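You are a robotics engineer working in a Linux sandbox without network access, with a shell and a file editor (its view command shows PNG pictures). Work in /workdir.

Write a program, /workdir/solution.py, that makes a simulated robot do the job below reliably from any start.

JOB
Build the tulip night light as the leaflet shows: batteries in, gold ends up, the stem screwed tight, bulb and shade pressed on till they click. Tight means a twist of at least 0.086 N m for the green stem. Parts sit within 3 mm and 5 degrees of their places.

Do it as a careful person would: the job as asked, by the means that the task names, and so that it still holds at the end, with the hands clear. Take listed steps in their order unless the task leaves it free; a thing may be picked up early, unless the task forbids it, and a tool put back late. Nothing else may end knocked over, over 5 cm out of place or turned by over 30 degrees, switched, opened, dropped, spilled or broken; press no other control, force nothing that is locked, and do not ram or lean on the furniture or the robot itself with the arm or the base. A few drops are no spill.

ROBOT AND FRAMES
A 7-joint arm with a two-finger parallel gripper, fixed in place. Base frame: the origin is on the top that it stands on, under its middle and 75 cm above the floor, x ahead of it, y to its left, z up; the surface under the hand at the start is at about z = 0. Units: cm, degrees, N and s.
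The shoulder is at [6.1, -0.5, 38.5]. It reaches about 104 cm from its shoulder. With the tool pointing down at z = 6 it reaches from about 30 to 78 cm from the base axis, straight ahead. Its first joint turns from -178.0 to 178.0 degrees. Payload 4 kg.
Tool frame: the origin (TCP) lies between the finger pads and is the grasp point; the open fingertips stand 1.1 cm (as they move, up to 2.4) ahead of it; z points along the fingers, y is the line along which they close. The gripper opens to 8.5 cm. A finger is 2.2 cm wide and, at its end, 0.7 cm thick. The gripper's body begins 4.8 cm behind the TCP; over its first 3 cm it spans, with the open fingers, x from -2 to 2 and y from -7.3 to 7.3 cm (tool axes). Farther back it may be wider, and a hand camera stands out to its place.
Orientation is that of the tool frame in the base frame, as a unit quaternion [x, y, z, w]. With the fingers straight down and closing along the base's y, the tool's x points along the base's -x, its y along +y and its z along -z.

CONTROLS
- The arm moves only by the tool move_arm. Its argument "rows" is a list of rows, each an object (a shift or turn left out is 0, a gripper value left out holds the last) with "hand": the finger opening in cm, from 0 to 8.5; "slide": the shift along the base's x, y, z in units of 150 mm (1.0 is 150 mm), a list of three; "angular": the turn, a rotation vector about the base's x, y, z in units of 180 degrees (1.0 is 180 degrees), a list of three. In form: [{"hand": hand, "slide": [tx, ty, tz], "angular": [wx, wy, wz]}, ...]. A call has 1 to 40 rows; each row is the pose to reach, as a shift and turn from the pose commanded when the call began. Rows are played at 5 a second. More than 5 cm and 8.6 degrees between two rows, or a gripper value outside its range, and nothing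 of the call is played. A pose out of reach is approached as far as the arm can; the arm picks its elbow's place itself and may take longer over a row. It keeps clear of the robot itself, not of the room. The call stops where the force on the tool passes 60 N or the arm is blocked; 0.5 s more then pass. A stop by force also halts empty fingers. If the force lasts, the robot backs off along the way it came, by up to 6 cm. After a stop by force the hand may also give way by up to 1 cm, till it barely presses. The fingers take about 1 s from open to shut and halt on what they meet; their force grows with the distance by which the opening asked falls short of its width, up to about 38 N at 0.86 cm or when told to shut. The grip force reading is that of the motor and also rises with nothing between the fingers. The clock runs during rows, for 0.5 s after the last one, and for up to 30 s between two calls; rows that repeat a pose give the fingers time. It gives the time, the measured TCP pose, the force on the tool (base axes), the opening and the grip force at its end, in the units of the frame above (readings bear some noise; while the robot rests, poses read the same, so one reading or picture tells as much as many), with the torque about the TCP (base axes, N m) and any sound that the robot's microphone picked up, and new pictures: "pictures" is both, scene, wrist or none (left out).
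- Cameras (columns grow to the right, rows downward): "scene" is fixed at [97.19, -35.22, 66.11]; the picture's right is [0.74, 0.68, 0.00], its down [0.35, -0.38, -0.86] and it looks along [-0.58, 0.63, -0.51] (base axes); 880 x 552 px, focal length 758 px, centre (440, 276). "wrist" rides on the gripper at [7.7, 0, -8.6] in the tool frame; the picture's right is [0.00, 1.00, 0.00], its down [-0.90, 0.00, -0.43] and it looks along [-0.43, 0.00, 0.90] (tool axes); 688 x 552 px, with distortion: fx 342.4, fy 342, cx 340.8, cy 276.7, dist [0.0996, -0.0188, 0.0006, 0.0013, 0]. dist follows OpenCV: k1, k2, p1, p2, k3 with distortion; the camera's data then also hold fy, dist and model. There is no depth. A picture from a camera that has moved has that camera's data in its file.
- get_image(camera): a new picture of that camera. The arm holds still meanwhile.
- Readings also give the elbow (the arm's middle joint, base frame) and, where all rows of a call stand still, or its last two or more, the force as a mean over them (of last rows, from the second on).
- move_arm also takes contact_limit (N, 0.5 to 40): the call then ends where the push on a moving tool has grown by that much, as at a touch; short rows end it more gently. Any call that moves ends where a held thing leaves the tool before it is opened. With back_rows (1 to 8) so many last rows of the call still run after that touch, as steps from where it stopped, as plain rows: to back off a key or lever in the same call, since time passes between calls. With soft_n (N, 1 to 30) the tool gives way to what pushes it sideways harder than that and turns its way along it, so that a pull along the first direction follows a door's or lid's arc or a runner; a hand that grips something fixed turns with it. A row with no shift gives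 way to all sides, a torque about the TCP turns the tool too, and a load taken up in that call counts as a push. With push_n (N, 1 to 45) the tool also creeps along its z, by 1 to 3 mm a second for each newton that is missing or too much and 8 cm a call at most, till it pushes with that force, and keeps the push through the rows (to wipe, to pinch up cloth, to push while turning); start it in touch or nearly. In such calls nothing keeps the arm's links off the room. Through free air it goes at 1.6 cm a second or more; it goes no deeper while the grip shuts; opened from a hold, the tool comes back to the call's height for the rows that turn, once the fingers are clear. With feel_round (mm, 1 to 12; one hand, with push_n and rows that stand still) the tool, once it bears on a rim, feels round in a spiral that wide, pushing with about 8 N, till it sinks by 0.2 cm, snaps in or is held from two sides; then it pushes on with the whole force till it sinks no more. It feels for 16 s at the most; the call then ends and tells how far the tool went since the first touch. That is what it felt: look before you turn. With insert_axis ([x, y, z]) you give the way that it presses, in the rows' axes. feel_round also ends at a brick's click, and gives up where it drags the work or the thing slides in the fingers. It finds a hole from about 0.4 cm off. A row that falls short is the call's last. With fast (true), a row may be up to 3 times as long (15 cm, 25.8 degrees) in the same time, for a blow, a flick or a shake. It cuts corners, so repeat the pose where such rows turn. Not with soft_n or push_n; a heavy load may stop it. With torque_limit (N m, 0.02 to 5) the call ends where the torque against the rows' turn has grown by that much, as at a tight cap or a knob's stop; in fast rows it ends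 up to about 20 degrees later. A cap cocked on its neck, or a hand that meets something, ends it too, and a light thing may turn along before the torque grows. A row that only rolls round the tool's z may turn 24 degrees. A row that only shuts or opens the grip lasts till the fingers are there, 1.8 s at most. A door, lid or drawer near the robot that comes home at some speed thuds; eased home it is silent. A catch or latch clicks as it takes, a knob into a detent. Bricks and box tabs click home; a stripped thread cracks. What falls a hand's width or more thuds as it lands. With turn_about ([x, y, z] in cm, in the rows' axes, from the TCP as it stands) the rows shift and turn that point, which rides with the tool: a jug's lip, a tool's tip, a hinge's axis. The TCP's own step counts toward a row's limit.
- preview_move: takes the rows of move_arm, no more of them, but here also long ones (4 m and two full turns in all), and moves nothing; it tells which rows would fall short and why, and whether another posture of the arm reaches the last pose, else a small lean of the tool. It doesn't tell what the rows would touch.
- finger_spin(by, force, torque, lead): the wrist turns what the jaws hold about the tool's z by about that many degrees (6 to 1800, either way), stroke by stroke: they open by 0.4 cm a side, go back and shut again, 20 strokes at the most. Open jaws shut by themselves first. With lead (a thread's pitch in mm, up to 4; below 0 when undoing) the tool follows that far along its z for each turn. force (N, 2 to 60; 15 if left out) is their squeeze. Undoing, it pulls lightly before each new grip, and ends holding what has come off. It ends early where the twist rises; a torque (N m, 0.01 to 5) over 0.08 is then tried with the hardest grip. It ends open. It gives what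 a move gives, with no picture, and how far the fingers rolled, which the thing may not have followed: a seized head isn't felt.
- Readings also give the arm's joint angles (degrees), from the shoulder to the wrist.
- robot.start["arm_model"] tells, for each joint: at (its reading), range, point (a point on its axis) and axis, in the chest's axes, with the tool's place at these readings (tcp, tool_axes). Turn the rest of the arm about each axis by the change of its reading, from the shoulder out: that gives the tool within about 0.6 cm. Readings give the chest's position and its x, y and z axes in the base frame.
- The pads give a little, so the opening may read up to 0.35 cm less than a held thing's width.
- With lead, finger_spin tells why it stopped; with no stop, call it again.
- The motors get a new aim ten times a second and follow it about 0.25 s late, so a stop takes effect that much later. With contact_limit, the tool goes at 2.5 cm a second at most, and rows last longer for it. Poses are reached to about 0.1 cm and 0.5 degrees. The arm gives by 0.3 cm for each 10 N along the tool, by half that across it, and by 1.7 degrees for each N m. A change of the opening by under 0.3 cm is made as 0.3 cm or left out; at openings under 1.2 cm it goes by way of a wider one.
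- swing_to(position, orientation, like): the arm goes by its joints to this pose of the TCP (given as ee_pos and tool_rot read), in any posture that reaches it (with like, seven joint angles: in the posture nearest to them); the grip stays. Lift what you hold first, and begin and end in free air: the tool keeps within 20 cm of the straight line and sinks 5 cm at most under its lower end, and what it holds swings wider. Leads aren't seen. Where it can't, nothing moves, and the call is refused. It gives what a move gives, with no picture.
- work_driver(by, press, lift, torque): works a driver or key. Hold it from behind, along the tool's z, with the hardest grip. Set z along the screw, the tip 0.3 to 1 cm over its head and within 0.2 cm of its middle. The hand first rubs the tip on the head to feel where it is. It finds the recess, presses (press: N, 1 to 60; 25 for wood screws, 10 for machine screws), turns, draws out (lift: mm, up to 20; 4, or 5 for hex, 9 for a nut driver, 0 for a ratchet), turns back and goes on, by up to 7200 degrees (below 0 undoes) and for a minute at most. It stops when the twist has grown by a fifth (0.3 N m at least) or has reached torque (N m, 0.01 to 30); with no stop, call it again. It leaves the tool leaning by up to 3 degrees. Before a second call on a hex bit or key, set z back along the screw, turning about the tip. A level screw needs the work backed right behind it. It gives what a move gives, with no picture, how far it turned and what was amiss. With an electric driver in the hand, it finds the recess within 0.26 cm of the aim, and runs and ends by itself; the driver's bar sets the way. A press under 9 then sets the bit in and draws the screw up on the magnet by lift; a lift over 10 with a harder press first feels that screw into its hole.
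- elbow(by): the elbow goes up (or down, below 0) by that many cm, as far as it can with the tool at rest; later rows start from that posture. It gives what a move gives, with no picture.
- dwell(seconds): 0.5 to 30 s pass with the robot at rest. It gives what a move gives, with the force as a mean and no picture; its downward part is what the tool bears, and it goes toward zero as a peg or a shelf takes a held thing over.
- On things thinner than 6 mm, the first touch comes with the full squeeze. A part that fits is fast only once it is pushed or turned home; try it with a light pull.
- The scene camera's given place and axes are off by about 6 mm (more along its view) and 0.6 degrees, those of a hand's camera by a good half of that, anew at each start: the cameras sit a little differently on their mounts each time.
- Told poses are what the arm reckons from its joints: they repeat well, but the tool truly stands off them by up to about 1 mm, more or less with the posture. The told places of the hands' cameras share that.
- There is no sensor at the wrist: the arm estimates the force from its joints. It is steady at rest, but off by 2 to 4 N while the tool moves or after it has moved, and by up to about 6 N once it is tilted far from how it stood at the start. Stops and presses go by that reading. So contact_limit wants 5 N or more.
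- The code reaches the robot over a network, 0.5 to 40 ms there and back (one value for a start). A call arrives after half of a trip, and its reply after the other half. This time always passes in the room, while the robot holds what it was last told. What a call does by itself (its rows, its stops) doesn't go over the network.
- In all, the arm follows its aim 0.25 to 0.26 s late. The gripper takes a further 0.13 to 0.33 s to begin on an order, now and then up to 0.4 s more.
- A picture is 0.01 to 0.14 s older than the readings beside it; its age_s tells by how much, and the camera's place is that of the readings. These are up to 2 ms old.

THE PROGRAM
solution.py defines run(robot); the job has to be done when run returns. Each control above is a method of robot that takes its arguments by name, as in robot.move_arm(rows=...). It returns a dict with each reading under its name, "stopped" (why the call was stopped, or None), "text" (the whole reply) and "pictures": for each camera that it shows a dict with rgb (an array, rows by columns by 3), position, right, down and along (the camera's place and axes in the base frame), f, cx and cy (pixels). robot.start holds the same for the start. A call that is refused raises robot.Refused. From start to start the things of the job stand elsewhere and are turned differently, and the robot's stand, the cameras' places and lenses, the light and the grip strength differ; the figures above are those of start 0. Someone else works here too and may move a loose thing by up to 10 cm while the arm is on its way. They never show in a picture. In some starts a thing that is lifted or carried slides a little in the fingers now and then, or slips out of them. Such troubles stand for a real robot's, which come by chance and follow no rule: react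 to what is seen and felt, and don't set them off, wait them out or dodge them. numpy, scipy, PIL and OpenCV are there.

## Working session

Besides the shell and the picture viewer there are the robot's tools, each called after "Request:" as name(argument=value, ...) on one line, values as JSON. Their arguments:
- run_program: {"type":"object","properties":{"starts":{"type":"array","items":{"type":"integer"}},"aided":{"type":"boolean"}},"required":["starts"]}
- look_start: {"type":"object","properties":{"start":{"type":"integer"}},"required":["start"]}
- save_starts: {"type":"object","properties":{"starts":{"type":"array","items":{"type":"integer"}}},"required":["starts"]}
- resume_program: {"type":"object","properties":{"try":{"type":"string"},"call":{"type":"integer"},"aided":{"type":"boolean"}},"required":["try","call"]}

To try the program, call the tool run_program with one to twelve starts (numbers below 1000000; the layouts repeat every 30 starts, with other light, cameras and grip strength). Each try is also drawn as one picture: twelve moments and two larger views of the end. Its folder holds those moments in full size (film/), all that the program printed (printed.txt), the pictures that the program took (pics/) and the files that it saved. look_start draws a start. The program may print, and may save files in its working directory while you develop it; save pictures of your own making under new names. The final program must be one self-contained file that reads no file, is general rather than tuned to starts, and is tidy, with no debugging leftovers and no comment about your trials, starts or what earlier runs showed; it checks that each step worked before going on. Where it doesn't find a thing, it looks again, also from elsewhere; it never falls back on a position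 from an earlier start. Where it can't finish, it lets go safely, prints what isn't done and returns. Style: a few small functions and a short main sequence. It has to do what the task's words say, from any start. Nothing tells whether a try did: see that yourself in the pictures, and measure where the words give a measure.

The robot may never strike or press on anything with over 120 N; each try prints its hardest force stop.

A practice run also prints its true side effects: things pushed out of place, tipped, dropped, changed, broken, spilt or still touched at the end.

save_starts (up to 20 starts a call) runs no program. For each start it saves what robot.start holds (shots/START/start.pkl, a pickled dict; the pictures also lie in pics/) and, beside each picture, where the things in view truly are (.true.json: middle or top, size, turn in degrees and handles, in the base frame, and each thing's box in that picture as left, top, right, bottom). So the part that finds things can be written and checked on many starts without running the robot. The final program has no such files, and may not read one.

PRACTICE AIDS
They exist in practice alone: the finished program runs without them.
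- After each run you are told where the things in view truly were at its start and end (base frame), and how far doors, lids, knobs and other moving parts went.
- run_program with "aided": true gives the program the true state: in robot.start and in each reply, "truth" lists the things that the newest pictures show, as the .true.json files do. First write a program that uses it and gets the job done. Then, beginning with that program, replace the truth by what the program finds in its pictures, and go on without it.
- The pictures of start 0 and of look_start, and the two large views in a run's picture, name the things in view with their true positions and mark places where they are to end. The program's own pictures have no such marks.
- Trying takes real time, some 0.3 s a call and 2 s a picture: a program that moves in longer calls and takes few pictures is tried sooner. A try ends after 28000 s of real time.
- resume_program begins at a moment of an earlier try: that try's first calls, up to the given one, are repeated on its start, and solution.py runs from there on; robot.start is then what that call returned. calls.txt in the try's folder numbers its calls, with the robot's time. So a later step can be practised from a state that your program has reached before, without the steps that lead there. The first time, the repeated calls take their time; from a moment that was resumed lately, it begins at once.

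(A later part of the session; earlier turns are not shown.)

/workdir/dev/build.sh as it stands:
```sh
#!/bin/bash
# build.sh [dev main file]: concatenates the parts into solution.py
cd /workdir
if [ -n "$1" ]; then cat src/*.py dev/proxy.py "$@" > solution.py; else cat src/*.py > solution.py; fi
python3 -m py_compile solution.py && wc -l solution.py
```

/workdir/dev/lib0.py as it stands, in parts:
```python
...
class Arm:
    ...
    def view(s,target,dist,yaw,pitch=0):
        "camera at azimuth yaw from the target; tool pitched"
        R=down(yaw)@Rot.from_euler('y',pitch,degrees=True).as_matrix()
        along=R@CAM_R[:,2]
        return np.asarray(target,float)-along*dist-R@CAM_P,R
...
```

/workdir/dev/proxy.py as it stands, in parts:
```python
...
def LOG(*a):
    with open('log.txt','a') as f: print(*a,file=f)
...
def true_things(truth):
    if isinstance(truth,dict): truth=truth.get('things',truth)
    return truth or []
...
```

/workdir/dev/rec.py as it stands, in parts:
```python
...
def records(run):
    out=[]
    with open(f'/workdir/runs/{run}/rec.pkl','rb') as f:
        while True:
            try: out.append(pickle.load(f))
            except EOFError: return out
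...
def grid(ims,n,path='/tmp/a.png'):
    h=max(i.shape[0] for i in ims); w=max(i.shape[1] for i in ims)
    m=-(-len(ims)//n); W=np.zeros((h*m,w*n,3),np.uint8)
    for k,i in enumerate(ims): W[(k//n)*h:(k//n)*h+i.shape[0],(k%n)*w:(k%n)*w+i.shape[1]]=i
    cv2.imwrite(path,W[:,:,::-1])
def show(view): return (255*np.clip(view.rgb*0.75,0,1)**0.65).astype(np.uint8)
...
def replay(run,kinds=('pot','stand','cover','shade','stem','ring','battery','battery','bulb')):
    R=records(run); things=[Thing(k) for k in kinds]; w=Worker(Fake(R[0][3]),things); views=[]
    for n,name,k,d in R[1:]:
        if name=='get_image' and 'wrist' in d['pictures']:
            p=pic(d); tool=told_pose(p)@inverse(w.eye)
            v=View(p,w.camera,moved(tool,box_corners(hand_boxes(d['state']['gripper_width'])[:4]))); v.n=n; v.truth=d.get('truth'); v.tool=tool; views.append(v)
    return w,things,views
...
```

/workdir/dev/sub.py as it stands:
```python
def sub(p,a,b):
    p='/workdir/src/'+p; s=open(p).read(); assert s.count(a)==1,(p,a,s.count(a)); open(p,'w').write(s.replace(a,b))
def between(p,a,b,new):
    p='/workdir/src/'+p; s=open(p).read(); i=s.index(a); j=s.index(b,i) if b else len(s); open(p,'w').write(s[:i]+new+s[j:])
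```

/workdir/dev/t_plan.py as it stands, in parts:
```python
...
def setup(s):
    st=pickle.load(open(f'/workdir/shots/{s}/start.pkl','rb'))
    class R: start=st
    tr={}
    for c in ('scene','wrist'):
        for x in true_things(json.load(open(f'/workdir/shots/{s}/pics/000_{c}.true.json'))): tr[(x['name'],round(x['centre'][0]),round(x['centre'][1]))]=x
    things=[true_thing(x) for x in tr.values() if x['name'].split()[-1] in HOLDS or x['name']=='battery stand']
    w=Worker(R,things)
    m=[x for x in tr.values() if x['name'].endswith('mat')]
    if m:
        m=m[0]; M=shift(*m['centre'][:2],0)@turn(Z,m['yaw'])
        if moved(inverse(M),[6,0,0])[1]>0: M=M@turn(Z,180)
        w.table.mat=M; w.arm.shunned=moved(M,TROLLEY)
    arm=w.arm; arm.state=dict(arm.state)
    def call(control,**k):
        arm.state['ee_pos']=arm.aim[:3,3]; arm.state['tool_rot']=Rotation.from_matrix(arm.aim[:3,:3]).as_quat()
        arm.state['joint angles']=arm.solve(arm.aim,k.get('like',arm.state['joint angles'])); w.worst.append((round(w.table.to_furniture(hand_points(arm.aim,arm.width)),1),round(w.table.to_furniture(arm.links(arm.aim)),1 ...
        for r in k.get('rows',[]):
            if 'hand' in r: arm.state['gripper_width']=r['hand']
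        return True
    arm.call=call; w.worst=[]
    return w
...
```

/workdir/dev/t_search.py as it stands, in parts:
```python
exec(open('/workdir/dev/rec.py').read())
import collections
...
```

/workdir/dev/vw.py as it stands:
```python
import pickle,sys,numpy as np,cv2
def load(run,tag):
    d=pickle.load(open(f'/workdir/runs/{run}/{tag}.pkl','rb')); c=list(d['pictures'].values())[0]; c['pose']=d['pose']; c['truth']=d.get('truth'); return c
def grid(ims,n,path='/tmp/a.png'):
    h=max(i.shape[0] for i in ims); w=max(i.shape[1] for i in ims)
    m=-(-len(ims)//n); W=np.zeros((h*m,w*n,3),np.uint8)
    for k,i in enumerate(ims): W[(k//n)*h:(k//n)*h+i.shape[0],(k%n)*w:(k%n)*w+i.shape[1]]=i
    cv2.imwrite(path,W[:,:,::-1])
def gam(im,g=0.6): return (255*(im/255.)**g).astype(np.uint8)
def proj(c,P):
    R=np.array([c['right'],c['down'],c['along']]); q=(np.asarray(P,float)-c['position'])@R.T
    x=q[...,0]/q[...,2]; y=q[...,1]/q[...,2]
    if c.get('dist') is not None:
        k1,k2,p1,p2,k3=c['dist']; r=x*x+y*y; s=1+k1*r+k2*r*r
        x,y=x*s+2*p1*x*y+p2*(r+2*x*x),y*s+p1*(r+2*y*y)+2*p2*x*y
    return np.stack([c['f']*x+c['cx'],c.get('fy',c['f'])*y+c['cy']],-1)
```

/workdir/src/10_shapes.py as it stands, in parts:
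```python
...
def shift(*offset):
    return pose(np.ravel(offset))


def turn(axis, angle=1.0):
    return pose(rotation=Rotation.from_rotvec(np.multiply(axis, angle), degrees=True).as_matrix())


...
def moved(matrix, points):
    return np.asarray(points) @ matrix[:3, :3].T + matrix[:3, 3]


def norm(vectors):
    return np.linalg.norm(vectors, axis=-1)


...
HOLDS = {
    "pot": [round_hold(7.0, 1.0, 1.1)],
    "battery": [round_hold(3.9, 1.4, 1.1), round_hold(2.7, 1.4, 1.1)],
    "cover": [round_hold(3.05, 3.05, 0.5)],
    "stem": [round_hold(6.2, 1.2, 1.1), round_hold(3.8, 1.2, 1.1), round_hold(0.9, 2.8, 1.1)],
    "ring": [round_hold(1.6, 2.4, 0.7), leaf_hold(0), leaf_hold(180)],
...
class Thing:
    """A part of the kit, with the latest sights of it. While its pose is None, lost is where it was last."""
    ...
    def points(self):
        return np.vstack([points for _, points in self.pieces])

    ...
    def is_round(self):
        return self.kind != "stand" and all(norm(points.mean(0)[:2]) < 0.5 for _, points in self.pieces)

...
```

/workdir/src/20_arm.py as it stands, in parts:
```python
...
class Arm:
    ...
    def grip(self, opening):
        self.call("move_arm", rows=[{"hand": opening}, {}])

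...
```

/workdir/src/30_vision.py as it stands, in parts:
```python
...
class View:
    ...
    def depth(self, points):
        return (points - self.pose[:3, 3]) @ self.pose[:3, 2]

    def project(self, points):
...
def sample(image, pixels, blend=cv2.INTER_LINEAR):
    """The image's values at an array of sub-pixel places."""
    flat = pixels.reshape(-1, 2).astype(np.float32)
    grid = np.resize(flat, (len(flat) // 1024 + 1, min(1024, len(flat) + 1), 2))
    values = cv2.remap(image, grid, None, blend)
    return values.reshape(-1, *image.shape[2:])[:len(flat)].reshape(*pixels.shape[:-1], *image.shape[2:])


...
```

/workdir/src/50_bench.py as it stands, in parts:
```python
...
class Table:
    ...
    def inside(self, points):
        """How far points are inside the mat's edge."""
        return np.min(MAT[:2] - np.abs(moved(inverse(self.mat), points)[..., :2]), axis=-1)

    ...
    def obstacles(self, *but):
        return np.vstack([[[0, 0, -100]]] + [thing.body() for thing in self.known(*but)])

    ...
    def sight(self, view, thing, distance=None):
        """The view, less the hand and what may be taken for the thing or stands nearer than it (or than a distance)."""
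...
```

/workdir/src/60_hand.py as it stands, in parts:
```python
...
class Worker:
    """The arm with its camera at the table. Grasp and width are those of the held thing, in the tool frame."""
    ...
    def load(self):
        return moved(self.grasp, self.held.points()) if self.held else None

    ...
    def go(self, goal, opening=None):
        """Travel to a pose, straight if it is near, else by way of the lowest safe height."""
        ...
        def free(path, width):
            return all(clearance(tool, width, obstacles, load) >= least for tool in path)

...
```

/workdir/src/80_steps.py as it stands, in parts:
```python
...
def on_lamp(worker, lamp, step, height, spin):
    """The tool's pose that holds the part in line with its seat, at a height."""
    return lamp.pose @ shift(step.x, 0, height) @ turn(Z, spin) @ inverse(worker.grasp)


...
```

Request:
run_program(starts=[321,323,324,327,304,307,310,311,322,328,329,317])

```text
start 321: the program ran to its end; ended at 537 s after 243 calls; force stops 0; side effects: none; picture: runs/024_start321/film.png
truly, at the start (base frame, cm): cream lamp pot middle [31.1, 38.1, 5.5], turned 173.0 degrees; blue battery middle [50.4, 23.7, 3.1], turned 65.0 degrees; blue battery middle [42.7, 26.6, 3.1], turned 27.0 degrees; brown battery cover middle [33.9, 17.5, 2.3], turned -153.0 degrees; green leaf ring middle [46.8, 14.1, 3.8], turned 94.0 degrees; green stem middle [47.5, 35.1, 5.6], turned 45.0 degrees; white bulb middle [41.4, 41.2, 2.1], turned -46.0 degrees; purple tulip shade middle [60.1, 23.9, 3.3], turned -127.0 degrees; brown work mat middle [38.5, 28.9, 0.3], turned -1.0 degrees
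truly, at the end (base frame, cm): cream lamp pot middle [31.0, 38.1, 5.5], turned 173.0 degrees; brown battery cover middle [30.9, 38.1, 7.5], turned -129.0 degrees; green leaf ring middle [30.9, 38.2, 14.2], turned -15.0 degrees; green stem middle [31.0, 38.1, 14.2], turned 52.0 degrees; purple tulip shade middle [31.0, 38.1, 21.4], turned -129.0 degrees; night light leaflet middle [40.0, 57.5, 13.3], turned 0.0 degrees; brown work mat middle [38.5, 28.9, 0.3], turned -1.0 degrees; battery stand middle [21.5, 25.2, 1.5], turned -1.0 degrees
truly, parts that move: trolley castor turns from 0 (shut) to 360 (open) degrees: 0 at the start, 0 to 0 on the way, 0 at the end; trolley wheel turns from 0 (shut) to 360 (open) degrees: 0 at the start, 0 to 0 on the way, 0 at the end
The night light is built.
time 536.9 calls 243

start 323: the program ran to its end; ended at 646 s after 294 calls; force stops 0; side effects: none; picture: runs/024_start323/film.png
truly, at the start (base frame, cm): cream lamp pot middle [54.6, -3.5, 5.5], turned -104.0 degrees; blue battery middle [53.0, 7.8, 3.1], turned 168.0 degrees; blue battery middle [35.7, 9.6, 3.1], turned 88.0 degrees; brown battery cover middle [40.4, 16.0, 2.3], turned 14.0 degrees; green leaf ring middle [43.4, -17.8, 3.8], turned -155.0 degrees; green stem middle [76.5, -20.8, 5.6], turned -178.0 degrees; white bulb middle [71.3, -12.8, 2.1], turned 84.0 degrees; purple tulip shade middle [60.1, -23.2, 3.3], turned -35.0 degrees; brown work mat middle [49.7, -11.6, 0.3], turned -47.0 degrees; battery stand middle [35.1, -2.0, 1.5], turned -47.0 degrees
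truly, at the end (base frame, cm): cream lamp pot middle [54.6, -3.4, 5.5], turned -104.0 degrees; brown battery cover middle [54.6, -3.4, 7.5], turned -73.0 degrees; green leaf ring middle [54.6, -3.4, 14.2], turned -104.0 degrees; green stem middle [54.6, -3.4, 14.2], turned 172.0 degrees; white bulb middle [54.6, -3.4, 19.7], turned -127.0 degrees; purple tulip shade middle [54.6, -3.4, 21.4], turned -5.0 degrees; night light leaflet middle [73.8, 8.0, 13.3], turned -45.0 degrees; brown work mat middle [49.7, -11.6, 0.3], turned -47.0 degrees; battery stand middle [35.1, -2.0, 1.5], turned -47.0 degrees
truly, parts that move: trolley castor turns from 0 (shut) to 360 (open) degrees: 0 at the start, 0 to 0 on the way, 0 at the end; trolley wheel turns from 0 (shut) to 360 (open) degrees: 0 at the start, 0 to 0 on the way, 0 at the end; trolley castor turns from 0 (shut) to 360 (open) degrees: 0 at the start, 0 to 0 on the way, 0 at the end; trolley castor turns from 0 (shut) to 360 (open) degrees: 0 at the start, 0 to 0 on the way, 0 at the end; trolley wheel turns from 0 (shut) to 360 (open) degrees: 0 at the start, 0 to 0 on the way, 0 at the end; trolley wheel turns from 0 (shut) to 360 (open) degrees: 0 at the start, 0 to 0 on the way, 0 at the end
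The night light is built.
time 645.9 calls 294

start 324: the program ran to its end; ended at 626 s after 296 calls; force stops 0; side effects: none; picture: runs/024_start324/film.png
truly, at the start (base frame, cm): cream lamp pot middle [49.6, 11.1, 5.3], turned -89.0 degrees; blue battery middle [38.4, 15.2, 3.1], turned 57.0 degrees; blue battery middle [25.1, 45.0, 3.1], turned -57.0 degrees; brown battery cover middle [51.2, 31.8, 2.3], turned -171.0 degrees; green leaf ring middle [70.4, 21.7, 3.8], turned -82.0 degrees; green stem middle [41.1, 23.6, 5.6], turned 39.0 degrees; white bulb middle [65.4, 35.6, 2.1], turned -77.0 degrees; purple tulip shade middle [81.0, 40.2, 2.7], turned -61.0 degrees; brown work mat middle [48.0, 29.5, 0.3], turned 0.0 degrees
truly, at the end (base frame, cm): cream lamp pot middle [50.4, 19.2, 5.4], turned -92.0 degrees; brown battery cover middle [50.3, 19.2, 7.5], turned 171.0 degrees; green leaf ring middle [50.4, 19.2, 14.2], turned -99.0 degrees; green stem middle [50.4, 19.2, 14.2], turned 87.0 degrees; purple tulip shade middle [50.4, 19.2, 21.4], turned -87.0 degrees; brown work mat middle [48.0, 29.5, 0.3], turned 0.0 degrees; battery stand middle [31.0, 25.5, 1.5], turned 0.0 degrees
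truly, parts that move: top white drawer unit drawer slides from 0 (shut) to 475 (open) mm: 0 at the start, 0 to 0 on the way, 0 at the end; second white drawer unit drawer slides from 0 (shut) to 475 (open) mm: -0 at the start, -0 to -0 on the way, -0 at the end; trolley wheel turns from 0 (shut) to 360 (open) degrees: 0 at the start, 0 to 0 on the way, 0 at the end; trolley castor turns from 0 (shut) to 360 (open) degrees: 0 at the start, 0 to 0 on the way, 0 at the end
The night light is built.
time 625.9 calls 296

start 327: the program ran to its end; ended at 602 s after 292 calls; force stops 0; side effects: none; picture: runs/024_start327/film.png
truly, at the start (base frame, cm): cream lamp pot middle [43.8, -27.8, 5.5], turned -113.0 degrees; blue battery middle [31.9, -11.1, 3.1], turned -62.0 degrees; blue battery middle [36.1, -16.6, 3.1], turned 140.0 degrees; brown battery cover middle [44.2, 4.4, 2.3], turned 140.0 degrees; green leaf ring middle [61.2, -21.6, 3.8], turned 69.0 degrees; green stem middle [64.6, -31.3, 5.6], turned 73.0 degrees; white bulb middle [72.0, -23.5, 2.1], turned -145.0 degrees; purple tulip shade middle [62.9, -39.3, 3.3], turned -12.0 degrees; battery stand middle [38.8, -4.9, 1.5], turned -46.0 degrees; brown work mat middle [53.4, -14.4, 0.3], turned -46.0 degrees; top white drawer unit drawer middle [52.3, -35.4, -11.1], slid to 0.0 (shut 0.0, open 47.5)
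truly, at the end (base frame, cm): cream lamp pot middle [47.4, -23.8, 5.4], turned -113.0 degrees; brown battery cover middle [47.3, -23.8, 7.5], turned 56.0 degrees; green leaf ring middle [47.3, -23.8, 14.2], turned 74.0 degrees; green stem middle [47.4, -23.8, 14.2], turned 111.0 degrees; white bulb middle [47.4, -23.8, 19.7], turned 178.0 degrees; purple tulip shade middle [47.4, -23.8, 21.4], turned -14.0 degrees; brown work mat middle [53.4, -14.4, 0.3], turned -46.0 degrees; battery stand middle [38.8, -4.9, 1.5], turned -46.0 degrees
truly, parts that move: top white drawer unit drawer slides from 0 (shut) to 475 (open) mm: 0 at the start, 0 to 0 on the way, 0 at the end; trolley castor turns from 0 (shut) to 360 (open) degrees: 0 at the start, 0 to 0 on the way, 0 at the end; trolley wheel turns from 0 (shut) to 360 (open) degrees: 0 at the start, 0 to 0 on the way, 0 at the end
The night light is built.
time 602.1 calls 292

start 304: the program ran to its end; ended at 604 s after 290 calls; force stops 0; side effects: none; picture: runs/024_start304/film.png
truly, at the start (base frame, cm): cream lamp pot middle [50.8, -29.7, 5.5], turned 114.0 degrees; blue battery middle [68.6, -19.6, 3.1], turned 97.0 degrees; blue battery middle [48.9, -17.8, 3.1], turned 175.0 degrees; brown battery cover middle [43.2, -1.4, 2.3], turned -101.0 degrees; green leaf ring middle [58.7, -11.0, 3.8], turned 136.0 degrees; green stem middle [86.3, -38.6, 5.0], turned -133.0 degrees; white bulb middle [48.0, -12.0, 2.1], turned -43.0 degrees; purple tulip shade middle [71.4, -36.3, 3.3], turned -61.0 degrees; brown work mat middle [54.9, -17.7, 0.3], turned -39.0 degrees; battery stand middle [39.2, -10.1, 1.5], turned -39.0 degrees; night light leaflet middle [83.1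, -1.8, 13.3], turned -45.0 degrees; trolley castor middle [26.4, 9.9, 2.8], turned to 0.0 degrees (shut 0.0, open 360.0); trolley wheel middle [26.1, 9.5, 1.5], turned to 0.0 degrees (shut 0.0, open 360.0); toy panda middle [64.0, 26.5, 5.0], turned -45.0 degrees; cream trolley middle [32.7, 29.2, 38.2], turned -45.0 degrees; green toy stand middle [63.6, 26.1, 0.9], turned -42.0 degrees
truly, at the end (base frame, cm): cream lamp pot middle [50.8, -29.7, 5.5], turned 113.0 degrees; brown battery cover middle [50.8, -29.7, 7.5], turned -138.0 degrees; green leaf ring middle [50.8, -29.7, 14.2], turned 115.0 degrees; green stem middle [50.8, -29.7, 14.2], turned -75.0 degrees; white bulb middle [50.8, -29.7, 19.7], turned -63.0 degrees; purple tulip shade middle [50.8, -29.7, 21.4], turned -109.0 degrees; brown work mat middle [54.9, -17.7, 0.3], turned -39.0 degrees; battery stand middle [39.2, -10.1, 1.5], turned -39.0 degrees
truly, parts that move: trolley castor turns from 0 (shut) to 360 (open) degrees: 0 at the start, 0 to 0 on the way, 0 at the end; trolley wheel turns from 0 (shut) to 360 (open) degrees: 0 at the start, 0 to 0 on the way, 0 at the end; trolley wheel turns from 0 (shut) to 360 (open) degrees: 0 at the start, 0 to 0 on the way, 0 at the end; trolley wheel turns from 0 (shut) to 360 (open) degrees: 0 at the start, 0 to 0 on the way, 0 at the end
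The night light is built.
time 604.1 calls 290

start 307: the program ran to its end; ended at 600 s after 273 calls; force stops 0; side effects: none; picture: runs/024_start307/film.png
truly, at the start (base frame, cm): cream lamp pot middle [67.5, -15.1, 5.5], turned 26.0 degrees; blue battery middle [36.4, -10.6, 3.1], turned -25.0 degrees; blue battery middle [39.6, -20.0, 3.1], turned -65.0 degrees; brown battery cover middle [52.7, 0.7, 2.3], turned -106.0 degrees; green leaf ring middle [55.4, -30.8, 3.8], turned -105.0 degrees; green stem middle [63.1, -25.3, 5.6], turned 77.0 degrees; white bulb middle [55.1, -20.9, 2.1], turned 169.0 degrees; purple tulip shade middle [70.7, -34.3, 3.3], turned 62.0 degrees; cream trolley middle [32.7, 29.2, 38.2], turned -45.0 degrees; toy panda middle [64.0, 26.5, 5.0], turned -45.0 degrees; yellow toy chick middle [58.1, 29.9, 2.5], turned -35.0 degrees; green toy stand middle [63.6, 26.1, 0.9], turned -42.0 degrees; trolley castor middle [51.4, 34.9, 2.8], turned to 0.0 degrees (shut 0.0, open 360.0); trolley wheel middle [51.1, 34.6, 1.5], turned to 0.0 degrees (shut 0.0, open 360.0); trolley castor middle [26.4, 9.9, 2.8], turned to 0.0 degrees (shut 0.0, open 360.0); trolley wheel middle [26.1, 9.6, 1.5], turned to 0.0 degrees (shut 0.0, open 360.0)
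truly, at the end (base frame, cm): cream lamp pot middle [67.5, -15.1, 5.5], turned 26.0 degrees; brown battery cover middle [67.4, -15.1, 7.5], turned -126.0 degrees; green leaf ring middle [67.5, -15.1, 14.2], turned 20.0 degrees; green stem middle [67.5, -15.1, 14.2], turned 71.0 degrees; purple tulip shade middle [67.5, -15.1, 21.4], turned 93.0 degrees; brown work mat middle [60.7, -21.1, 0.3], turned -43.0 degrees; night light leaflet middle [83.7, -0.7, 13.3], turned -45.0 degrees; battery stand middle [45.6, -12.4, 1.5], turned -43.0 degrees
truly, parts that move: trolley castor turns from 0 (shut) to 360 (open) degrees: 0 at the start, 0 to 0 on the way, 0 at the end; trolley wheel turns from 0 (shut) to 360 (open) degrees: 0 at the start, 0 to 0 on the way, 0 at the end; trolley castor turns from 0 (shut) to 360 (open) degrees: 0 at the start, 0 to 0 on the way, 0 at the end; trolley wheel turns from 0 (shut) to 360 (open) degrees: 0 at the start, 0 to 0 on the way, 0 at the end; trolley castor turns from 0 (shut) to 360 (open) degrees: 0 at the start, 0 to 0 on the way, 0 at the end; trolley wheel turns from 0 (shut) to 360 (open) degrees: 0 at the start, 0 to 0 on the way, 0 at the end; trolley castor turns from 0 (shut) to 360 (open) degrees: 0 at the start, 0 to 0 on the way, 0 at the end; trolley wheel turns from 0 (shut) to 360 (open) degrees: 0 at the start, 0 to 0 on the way, 0 at the end
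The night light is built.
time 600.0 calls 273

start 310: the program ran to its end; ended at 608 s after 274 calls; force stops 0; side effects: none; picture: runs/024_start310/film.png
truly, at the start (base frame, cm): cream lamp pot middle [56.2, -34.7, 5.5], turned 54.0 degrees; blue battery middle [46.7, -27.5, 3.1], turned -28.0 degrees; blue battery middle [45.7, -6.0, 3.1], turned 103.0 degrees; brown battery cover middle [50.8, 0.3, 2.3], turned -149.0 degrees; green leaf ring middle [63.2, -13.9, 3.8], turned -173.0 degrees; green stem middle [64.6, -39.5, 5.6], turned -139.0 degrees; white bulb middle [60.1, -25.4, 2.1], turned -112.0 degrees; purple tulip shade middle [78.4, -30.1, 3.3], turned 52.0 degrees
truly, at the end (base frame, cm): cream lamp pot middle [56.2, -34.8, 5.5], turned 53.0 degrees; brown battery cover middle [56.2, -34.9, 7.5], turned 165.0 degrees; green leaf ring middle [56.2, -34.8, 14.2], turned -105.0 degrees; green stem middle [56.2, -34.8, 14.2], turned -91.0 degrees; purple tulip shade middle [56.2, -34.8, 21.4], turned -20.0 degrees; brown work mat middle [60.8, -21.5, 0.3], turned -44.0 degrees
truly, parts that move: trolley castor turns from 0 (shut) to 360 (open) degrees: 0 at the start, 0 to 0 on the way, 0 at the end; trolley wheel turns from 0 (shut) to 360 (open) degrees: 0 at the start, 0 to 0 on the way, 0 at the end
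The night light is built.
time 608.2 calls 274

start 311: the program ran to its end; ended at 629 s after 290 calls; force stops 0; side effects: none; picture: runs/024_start311/film.png
truly, at the start (base frame, cm): cream lamp pot middle [48.0, 27.8, 5.5], turned 20.0 degrees; blue battery middle [39.1, 40.2, 3.1], turned 144.0 degrees; blue battery middle [51.7, 14.6, 3.1], turned 41.0 degrees; brown battery cover middle [27.1, 17.2, 2.3], turned 92.0 degrees; green leaf ring middle [67.1, 40.1, 3.8], turned 97.0 degrees; green stem middle [78.5, 39.3, 5.0], turned -105.0 degrees; white bulb middle [61.3, 14.3, 2.1], turned 90.0 degrees; purple tulip shade middle [70.9, 25.2, 3.3], turned -128.0 degrees; brown work mat middle [48.0, 29.5, 0.3], turned 0.0 degrees; battery stand middle [31.0, 25.5, 1.5], turned 0.0 degrees; night light leaflet middle [50.0, 57.5, 13.3], turned 0.0 degrees
truly, at the end (base frame, cm): cream lamp pot middle [47.9, 27.8, 5.5], turned 20.0 degrees; brown battery cover middle [47.9, 27.8, 7.5], turned 82.0 degrees; green leaf ring middle [47.9, 27.8, 14.2], turned 19.0 degrees; green stem middle [47.9, 27.8, 14.2], turned -131.0 degrees; white bulb middle [47.9, 27.8, 19.7], turned 108.0 degrees; purple tulip shade middle [47.9, 27.8, 21.4], turned -159.0 degrees; brown work mat middle [48.0, 29.5, 0.3], turned 0.0 degrees; night light leaflet middle [50.0, 57.5, 13.3], turned 0.0 degrees; battery stand middle [31.0, 25.5, 1.5], turned 0.0 degrees
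truly, parts that move: trolley castor turns from 0 (shut) to 360 (open) degrees: 0 at the start, 0 to 0 on the way, 0 at the end; trolley wheel turns from 0 (shut) to 360 (open) degrees: 0 at the start, 0 to 0 on the way, 0 at the end; trolley castor turns from 0 (shut) to 360 (open) degrees: 0 at the start, 0 to 0 on the way, 0 at the end; trolley wheel turns from 0 (shut) to 360 (open) degrees: 0 at the start, 0 to 0 on the way, 0 at the end; trolley castor turns from 0 (shut) to 360 (open) degrees: 0 at the start, 0 to 0 on the way, 0 at the end; trolley wheel turns from 0 (shut) to 360 (open) degrees: 0 at the start, 0 to 0 on the way, 0 at the end
The night light is built.
time 629.1 calls 290

start 322: the program ran to its end; ended at 534 s after 240 calls; force stops 0; side effects: none; picture: runs/024_start322/film.png
truly, at the start (base frame, cm): cream lamp pot middle [55.9, -15.5, 5.5], turned 134.0 degrees; blue battery middle [62.0, -6.3, 3.1], turned -73.0 degrees; blue battery middle [52.5, -24.4, 3.1], turned -107.0 degrees; brown battery cover middle [51.1, -2.8, 2.3], turned 144.0 degrees; green leaf ring middle [72.2, -21.8, 3.8], turned -25.0 degrees; green stem middle [44.6, -17.6, 5.6], turned 92.0 degrees; white bulb middle [66.5, -26.7, 2.1], turned 169.0 degrees; purple tulip shade middle [46.5, -27.0, 3.3], turned 166.0 degrees; brown work mat middle [51.3, -9.5, 0.3], turned -45.0 degrees; battery stand middle [36.4, -0.3, 1.5], turned -45.0 degrees; night light leaflet middle [74.3, 8.3, 13.3], turned -45.0 degrees
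truly, at the end (base frame, cm): cream lamp pot middle [55.9, -15.6, 5.5], turned 133.0 degrees; brown battery cover middle [56.0, -15.6, 7.5], turned 140.0 degrees; green leaf ring middle [56.0, -15.6, 14.2], turned -35.0 degrees; green stem middle [55.9, -15.6, 14.2], turned 113.0 degrees; white bulb middle [55.9, -15.6, 19.7], turned 150.0 degrees; purple tulip shade middle [55.9, -15.6, 21.4], turned 176.0 degrees; brown work mat middle [51.3, -9.5, 0.3], turned -45.0 degrees; night light leaflet middle [74.3, 8.3, 13.3], turned -45.0 degrees
truly, parts that move: trolley castor turns from 0 (shut) to 360 (open) degrees: 0 at the start, 0 to 0 on the way, 0 at the end; trolley wheel turns from 0 (shut) to 360 (open) degrees: 0 at the start, 0 to 0 on the way, 0 at the end
The night light is built.
time 533.5 calls 240

start 328: the program ran to its end; ended at 577 s after 268 calls; force stops 0; side effects: none; picture: runs/024_start328/film.png
truly, at the start (base frame, cm): cream lamp pot middle [55.1, 30.9, 5.5], turned -132.0 degrees; blue battery middle [35.5, 39.3, 3.1], turned -160.0 degrees; blue battery middle [45.3, 31.7, 3.1], turned 31.0 degrees; brown battery cover middle [24.0, 39.2, 2.3], turned -16.0 degrees; green leaf ring middle [79.9, 35.0, 3.2], turned -16.0 degrees; green stem middle [60.0, 19.1, 5.6], turned -121.0 degrees; white bulb middle [67.7, 24.6, 2.1], turned -25.0 degrees; purple tulip shade middle [50.5, 11.6, 3.3], turned -4.0 degrees; brown work mat middle [44.5, 28.5, 0.3], turned -1.0 degrees; battery stand middle [27.5, 24.7, 1.5], turned -1.0 degrees; night light leaflet middle [44.2, 57.6, 13.3], turned 2.0 degrees
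truly, at the end (base frame, cm): cream lamp pot middle [55.0, 31.1, 5.5], turned -133.0 degrees; brown battery cover middle [54.9, 31.1, 7.5], turned -30.0 degrees; green leaf ring middle [54.9, 31.1, 14.2], turned 40.0 degrees; green stem middle [55.0, 31.1, 14.2], turned -119.0 degrees; white bulb middle [55.0, 31.1, 19.7], turned -62.0 degrees; purple tulip shade middle [55.0, 31.1, 21.4], turned -11.0 degrees; brown work mat middle [44.5, 28.5, 0.3], turned -1.0 degrees; night light leaflet middle [44.2, 57.6, 13.3], turned 2.0 degrees
truly, parts that move: trolley castor turns from 0 (shut) to 360 (open) degrees: 0 at the start, 0 to 0 on the way, 0 at the end; trolley wheel turns from 0 (shut) to 360 (open) degrees: 0 at the start, 0 to 0 on the way, 0 at the end
The night light is built.
time 577.1 calls 268

start 329: the program ran to its end; ended at 730 s after 351 calls; force stops 0; side effects: none; picture: runs/024_start329/film.png
truly, at the start (base frame, cm): cream lamp pot middle [44.6, -22.2, 5.5], turned -174.0 degrees; blue battery middle [29.1, -4.7, 3.1], turned -102.0 degrees; blue battery middle [50.6, -15.8, 3.1], turned 5.0 degrees; brown battery cover middle [32.4, 12.1, 2.1], turned 150.0 degrees; green leaf ring middle [70.6, -13.8, 3.8], turned -173.0 degrees; green stem middle [83.8, -24.1, 1.0], turned -137.0 degrees; white bulb middle [62.9, 0.2, 2.1], turned -82.0 degrees; purple tulip shade middle [33.4, -13.8, 3.3], turned 16.0 degrees; brown work mat middle [51.3, -9.5, 0.3], turned -45.0 degrees; night light leaflet middle [72.5, 8.8, 13.3], turned -45.0 degrees; battery stand middle [36.4, -0.3, 1.5], turned -45.0 degrees
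truly, at the end (base frame, cm): cream lamp pot middle [44.6, -22.3, 5.5], turned -174.0 degrees; brown battery cover middle [44.6, -22.3, 7.5], turned 97.0 degrees; green leaf ring middle [44.5, -22.3, 14.2], turned -170.0 degrees; green stem middle [44.6, -22.3, 14.2], turned 5.0 degrees; purple tulip shade middle [44.6, -22.3, 21.4], turned -35.0 degrees; brown work mat middle [51.3, -9.5, 0.3], turned -45.0 degrees
truly, parts that move: trolley castor turns from 0 (shut) to 360 (open) degrees: 0 at the start, 0 to 0 on the way, 0 at the end; trolley wheel turns from 0 (shut) to 360 (open) degrees: 0 at the start, 0 to 0 on the way, 0 at the end; trolley castor turns from 0 (shut) to 360 (open) degrees: 0 at the start, 0 to 0 on the way, 0 at the end; trolley castor turns from 0 (shut) to 360 (open) degrees: 0 at the start, 0 to 0 on the way, 0 at the end; trolley wheel turns from 0 (shut) to 360 (open) degrees: 0 at the start, 0 to 0 on the way, 0 at the end; trolley wheel turns from 0 (shut) to 360 (open) degrees: 0 at the start, 0 to 0 on the way, 0 at the end
The night light is built.
time 730.2 calls 351

start 317: the program ran to its end; ended at 662 s after 325 calls; force stops 0; side effects: none; picture: runs/024_start317/film.png
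truly, at the start (base frame, cm): cream lamp pot middle [62.9, -16.2, 5.5], turned -9.0 degrees; blue battery middle [63.2, -29.7, 3.1], turned 139.0 degrees; blue battery middle [52.8, -32.6, 3.1], turned 132.0 degrees; brown battery cover middle [48.9, 3.0, 2.3], turned 43.0 degrees; green leaf ring middle [54.2, -23.9, 3.8], turned 168.0 degrees; green stem middle [57.8, -32.7, 5.6], turned 56.0 degrees; white bulb middle [77.2, -26.8, 2.1], turned 80.0 degrees; purple tulip shade middle [52.5, -48.1, 2.7], turned 93.0 degrees; battery stand middle [47.0, -10.9, 1.5], turned -45.0 degrees; brown work mat middle [61.9, -20.1, 0.3], turned -45.0 degrees; night light leaflet middle [83.1, -1.8, 13.3], turned -45.0 degrees
truly, at the end (base frame, cm): cream lamp pot middle [62.9, -16.0, 5.5], turned -9.0 degrees; brown battery cover middle [62.9, -16.0, 7.5], turned -27.0 degrees; green leaf ring middle [62.9, -16.0, 14.2], turned 173.0 degrees; green stem middle [62.9, -16.0, 14.2], turned 72.0 degrees; white bulb middle [62.9, -16.0, 19.7], turned 108.0 degrees; purple tulip shade middle [62.9, -16.0, 21.4], turned -84.0 degrees; night light leaflet middle [83.1, -1.8, 13.3], turned -45.0 degrees; brown work mat middle [61.9, -20.1, 0.3], turned -45.0 degrees; battery stand middle [47.0, -10.9, 1.5], turned -45.0 degrees
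truly, parts that move: trolley castor turns from 0 (shut) to 360 (open) degrees: 0 at the start, 0 to 0 on the way, 0 at the end; trolley wheel turns from 0 (shut) to 360 (open) degrees: 0 at the start, 0 to 0 on the way, 0 at the end; trolley castor turns from 0 (shut) to 360 (open) degrees: 0 at the start, 0 to 0 on the way, 0 at the end; trolley wheel turns from 0 (shut) to 360 (open) degrees: 0 at the start, 0 to 0 on the way, 0 at the end; trolley castor turns from 0 (shut) to 360 (open) degrees: 0 at the start, 0 to 0 on the way, 0 at the end; trolley wheel turns from 0 (shut) to 360 (open) degrees: 0 at the start, 0 to 0 on the way, 0 at the end
The night light is built.
time 662.4 calls 325
```

View /workdir/runs/024_start310/film.png

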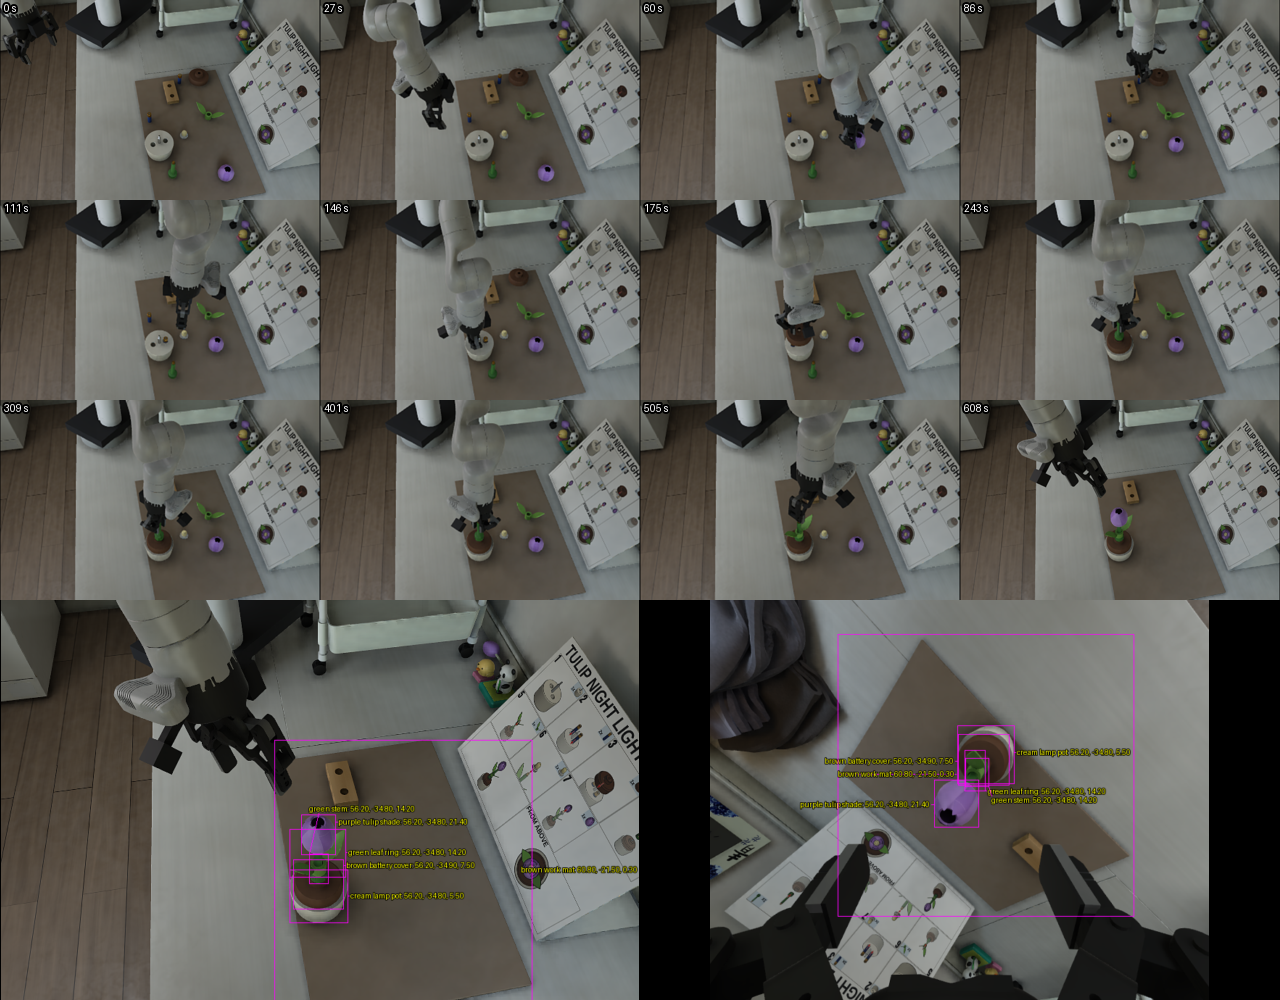

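```bash
cd /workdir; ls pics start0/pics dev | head -80; ls runs | head -20
```

```text
dev:
build.sh
bundle.py
col.py
e1.py
e2.py
e3.py
e4.py
e5.py
e6.py
lg.sh
lib0.py
m1.py
m2.py
m3.py
prof.json
proxy.py
rec.py
rect.py
replayer.py
stat.py
sub.py
t_arm.py
t_col.py
t_geo.py
t_grasp.py
t_gz.py
t_held.py
t_held2.py
t_held3.py
t_ik.py
t_lay.py
t_leaf.py
t_mat.py
t_plan.py
t_pot.py
t_ref.py
t_search.py
t_start.py
t_trolley.py
t_why.py
vw.py

pics:

start0/pics:
000_scene.json
000_scene.png
000_wrist.json
000_wrist.png
003_start33
005_start0
006_start0
007_start0
008_start27
008_start5
009_start27
010_start27
011_start17
011_start26
011_start3
012_start2
012_start21
013_start2
014_start2
015_start0
015_start13
015_start17
015_start19
015_start2
```

```bash
cd /workdir; cat dev/rect.py | head -30; ls runs/003_start33 runs/003_start33/pics | head -40; ls /tmp/*.png | head -30; python3 -c "
import json;d=json.load(open('shots/0/pics/000_scene.true.json'));print([x for x in (d if isinstance(d,list) else d.get('things',d)) if 'ring' in x['name'] or 'pot' in x['name']]); print(type(d), list(d)[:5] if isinstance(d,dict) else '')"
```

```text
import sys; sys.path.insert(0,'/workdir/dev')
from vw import *
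def rect(c,base,up,w,h0,h1,s,side=None):
    base=np.array(base,float); up=np.array(up,float)
    e=np.cross(base-c['position'],up) if side is None else np.array(side,float); e/=np.linalg.norm(e)
    X,Z=np.meshgrid(np.arange(-w,w,1/s),np.arange(h1,h0,-1/s))
    u=proj(c,base+X[...,None]*e+Z[...,None]*up).astype(np.float32)
    im=cv2.remap(gam(c['rgb'],.7),u[...,0],u[...,1],cv2.INTER_CUBIC).copy()
    for x in np.arange(-int(w),int(w)+1):
        for z in np.arange(int(np.ceil(h0)),int(h1)+1):
            cv2.circle(im,(int((x+w)*s),int((h1-z)*s)),2,(255,0,0) if x==0 or z%5==0 else (255,255,0),-1)
    return im
if __name__=='__main__':
    L=lambda t:load('007_start0',t)
    Z=[0,0,1]
    a=[rect(L('pot_side'),[48.6,27.1,.6],Z,5.5,-2.5,10.5,50),rect(L('bat_side'),[50.8,38.1,.6],Z,2,-2.5,10.5,50),rect(L('ring_side'),[36.3,14.7,.6],Z,6,-2.5,10.5,50),rect(L('pot_side'),[27,38.5,.6],Z,5,-2.5,10.5,50)]
    b=[rect(L('bat_side'),[62.4,27.7,.6],Z,2,-1,6,90),rect(L('bat_side'),[60,36.2,.6],Z,2.5,-1,6,90),rect(L('shade_side'),[70.5,43.6,.6],Z,3,-1,6,90),rect(L('bat_side'),[70.5,43.6,.6],Z,3,-1,6,90)]
    grid([np.hstack(a),np.hstack(b)],1)
runs/003_start33:
pics

runs/003_start33/pics:
000_scene.json
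000_scene.png
000_wrist.json
000_wrist.png
/tmp/a.png
/tmp/b.png
/tmp/g0.png
/tmp/g1.png
/tmp/g2.png
/tmp/g3.png
/tmp/g4.png
[{'name': 'cream lamp pot', 'centre': [48.6, 27.1, 5.5], 'size': [8.9, 9.3, 9.7], 'yaw': 172.0, 'tilt': 0, 'foot_top_z': [0.6, 10.3], 'box': [451, 342, 524, 424]}, {'name': 'green leaf ring', 'centre': [36.3, 14.7, 3.8], 'size': [10.6, 2.6, 6.4], 'yaw': 6.0, 'tilt': 0, 'foot_top_z': [0.6, 7.0], 'box': [321, 354, 383, 413]}]
<class 'dict'> ['time_s', 'things']
```

```bash
cd /workdir; cat > /tmp/t.py <<'E'
exec(open('/workdir/dev/rec.py').read())
best=[]
for f in glob.glob('/workdir/runs/023*/rec.pkl'):
    run=f.split('/')[-2]; w,things,views=replay(run)
    for v in views:
        for x in true_things(v.truth):
            if 'leaflet' in x['name']:
                T=shift(x['centre'])@turn(Z,x['yaw'])@turn(X,-28)
                P=moved(T,[[a,0,b] for a in np.linspace(-21,21,9) for b in np.linspace(-15,15,7)])
                p=v.project(P); s=w.table.sight(v,Thing('pot'),0)
                vis=sample(s.free.view(np.uint8),p,cv2.INTER_NEAREST)*(v.depth(P)>5)
                best.append((vis.mean()/v.depth(T[:3,3])**.3,run,v.n,v,T))
best.sort(key=lambda b:-b[0]); ims=[]
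for sc,run,n,v,T in best[:2]:
    print(sc,run,n)
    a,b=np.meshgrid(np.linspace(-25,25,1000),np.linspace(17,-17,680))
    ims.append(sample(show(v),v.project(moved(T,np.stack([a,0*a,b],-1))),cv2.INTER_CUBIC))
grid(ims[:1],1)
E
python3 /tmp/t.py 2>&1 | tail -3
```

```text
  best.append((vis.mean()/v.depth(T[:3,3])**.3,run,v.n,v,T))
0.1627375531166028 023_start0 4
0.15435495610163577 023_start0 6
```

View /tmp/a.png

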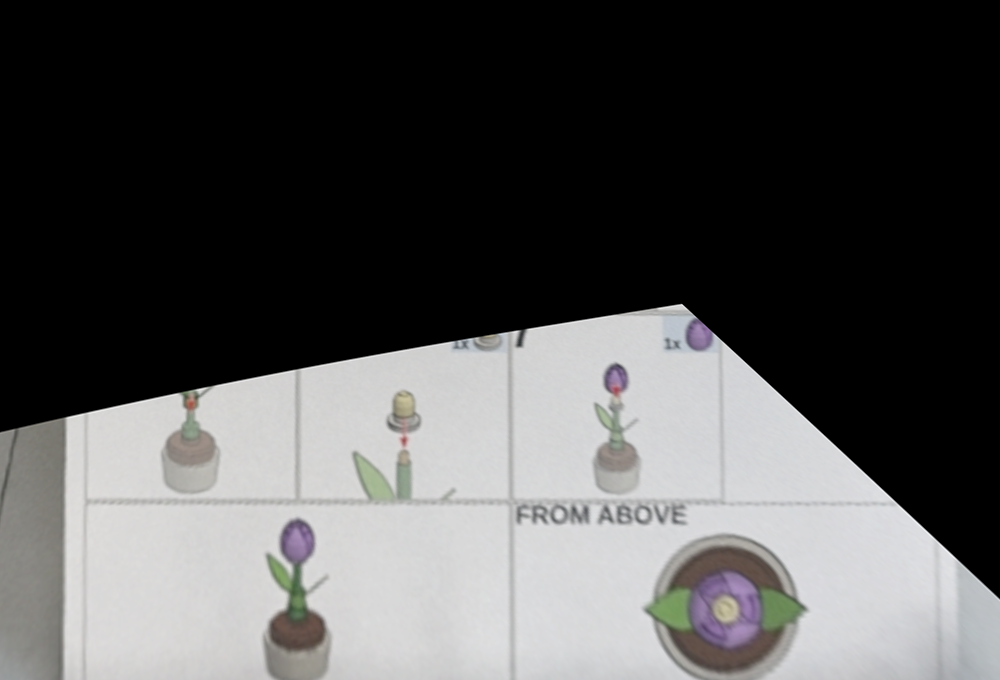

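```bash
cd /workdir; cat > dev/t_moved.py <<'E'
exec(open('/workdir/dev/rec.py').read())
np.set_printoptions(precision=0,suppress=True)
for f in sorted(sum([glob.glob(f'/workdir/runs/{p}/rec.pkl') for p in sys.argv[1:]],[])):
    run=f.split('/')[-2]; R=records(run); last={}; out=[]; shut=[]
    for n,name,k,d in R:
        st=d['state']
        if name=='move_arm' and k['rows'][0].get('hand')==0 and st['gripper_width']>.1: shut.append((n,np.array(st['ee_pos'])))
        if name not in('get_image','start'): continue
        for x in true_things(d.get('truth')):
            kd=x['name'].split()[-1]
            if kd not in HOLDS and x['name']!='battery stand' or kd=='battery': continue
            c=np.array(x['centre'])
            if kd in last:
                m,p=last[kd]
                if norm((c-p)[:2])>2.5 and c[2]<7 and p[2]<7 and not any(m-6<=s<=n and norm((e-p)[:2])<4 for s,e in shut) and norm((c-st['ee_pos'])[:2])>0:
                    if not any(norm((e-c)[:2])<0 for s,e in shut): out.append('%s %d-%d %.0fcm'%(kd,m,n,norm((c-p)[:2])))
            last[kd]=n,c
    print(run,out,end='; ')
E
python3 dev/t_moved.py '015*' '016*' '018*' '023*' | sed "s/'//g; s/_start/:/g"
```

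```text
015:0 []; 015:13 []; 015:17 []; 015:19 []; 015:2 []; 015:21 []; 015:24 []; 015:26 []; 015:29 []; 015:3 []; 015:8 []; 015:9 []; 016:13 []; 016:14 []; 016:15 []; 016:16 []; 016:17 []; 016:18 []; 016:25 []; 016:26 [stem 27-31 25cm]; 016:29 []; 016:3 []; 016:8 []; 016:9 []; 018:104 []; 018:127 []; 018:130 []; 018:131 []; 018:142 []; 018:148 []; 018:149 [stem 49-53 29cm]; 018:18 []; 018:3 []; 018:8 []; 023:0 [cover 102-110 7cm]; 023:1 []; 023:12 []; 023:18 []; 023:19 []; 023:2 []; 023:20 []; 023:3 [bulb 222-230 8cm]; 023:4 [bulb 257-260 4cm, bulb 260-263 4cm]; 023:5 []; 023:6 []; 023:8 []; 
```

```bash
cd /workdir; cat > /tmp/e.py <<'E'
exec(open('/workdir/dev/sub.py').read())
sub('10_shapes.py','''        return self.kind != "stand" and all(norm(points.mean(0)[:2]) < 0.5 for _, points in self.pieces)''','''        return self.kind != "stand" and all(norm(points.mean(0)[:2]) < 0.5 for colour, points in self.pieces if colour)''')
E
python3 /tmp/e.py; python3 - <<'E'
import pickle
P={s:pickle.load(open(f'/workdir/shots/{s}/start.pkl','rb'))['ee_pos'] for s in range(30)}
open('/workdir/dev/m4.py','w').write('''
POSES=%r
FAULTS={12:('battery','shift'),20:('stem','shift'),21:('battery','aside'),22:('cover','inline'),1:('stem','inline'),2:('ring','aside'),6:('bulb','inline'),5:('shade','aside'),7:('cover','aside'),10:('stem','aside'),28:('bulb','aside'),19:('battery','inline'),11:('shade','inline'),27:('ring','inline')}
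_run2=run
def run(robot):
    global line_up
    lay=min(POSES,key=lambda s:norm(np.subtract(POSES[s],robot.start['ee_pos']))); kind,how=FAULTS[lay]; done=[]; print('FAULT',lay,kind,how)
    _line_up=line_up; _check=Worker.check; count=[0]
    def line_up(worker,lamp,step):
        count[0]=0; spin=_line_up(worker,lamp,step)
        if how=='shift' and step.kind==kind and not done:
            done.append(1); LOG('  FAULT shift')
            offs=[shift(moved(turn(Z,a),[9.5,0,0])) for a in range(0,360,30)]; T=cKDTree(worker.table.obstacles(lamp,worker.held)[:,:2])
            lamp.pose=max(offs,key=lambda o:min(T.query((o@lamp.pose)[:2,3])[0],2*worker.table.inside((o@lamp.pose)[:3,3])))@lamp.pose; lamp.sights=[]
            worker.go(on_lamp(worker,lamp,step,step.entry+1.5,spin))
        return spin
    def check(w,thing):
        if w.held and w.held.kind==kind and thing.kind=='pot' and not done and how!='shift':
            count[0]+=1
            if count[0]==(1 if how=='aside' else 2):
                done.append(1); LOG('  FAULT slip'); w.arm.grip(w.arm.width+0.9); w.robot.dwell(seconds=0.5); w.arm.grip(0)
        return _check(w,thing)
    Worker.check=check
    _run2(robot)
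'''%P)
E
dev/build.sh dev/m2.py dev/m4.py
```

```text
1507 solution.py
```

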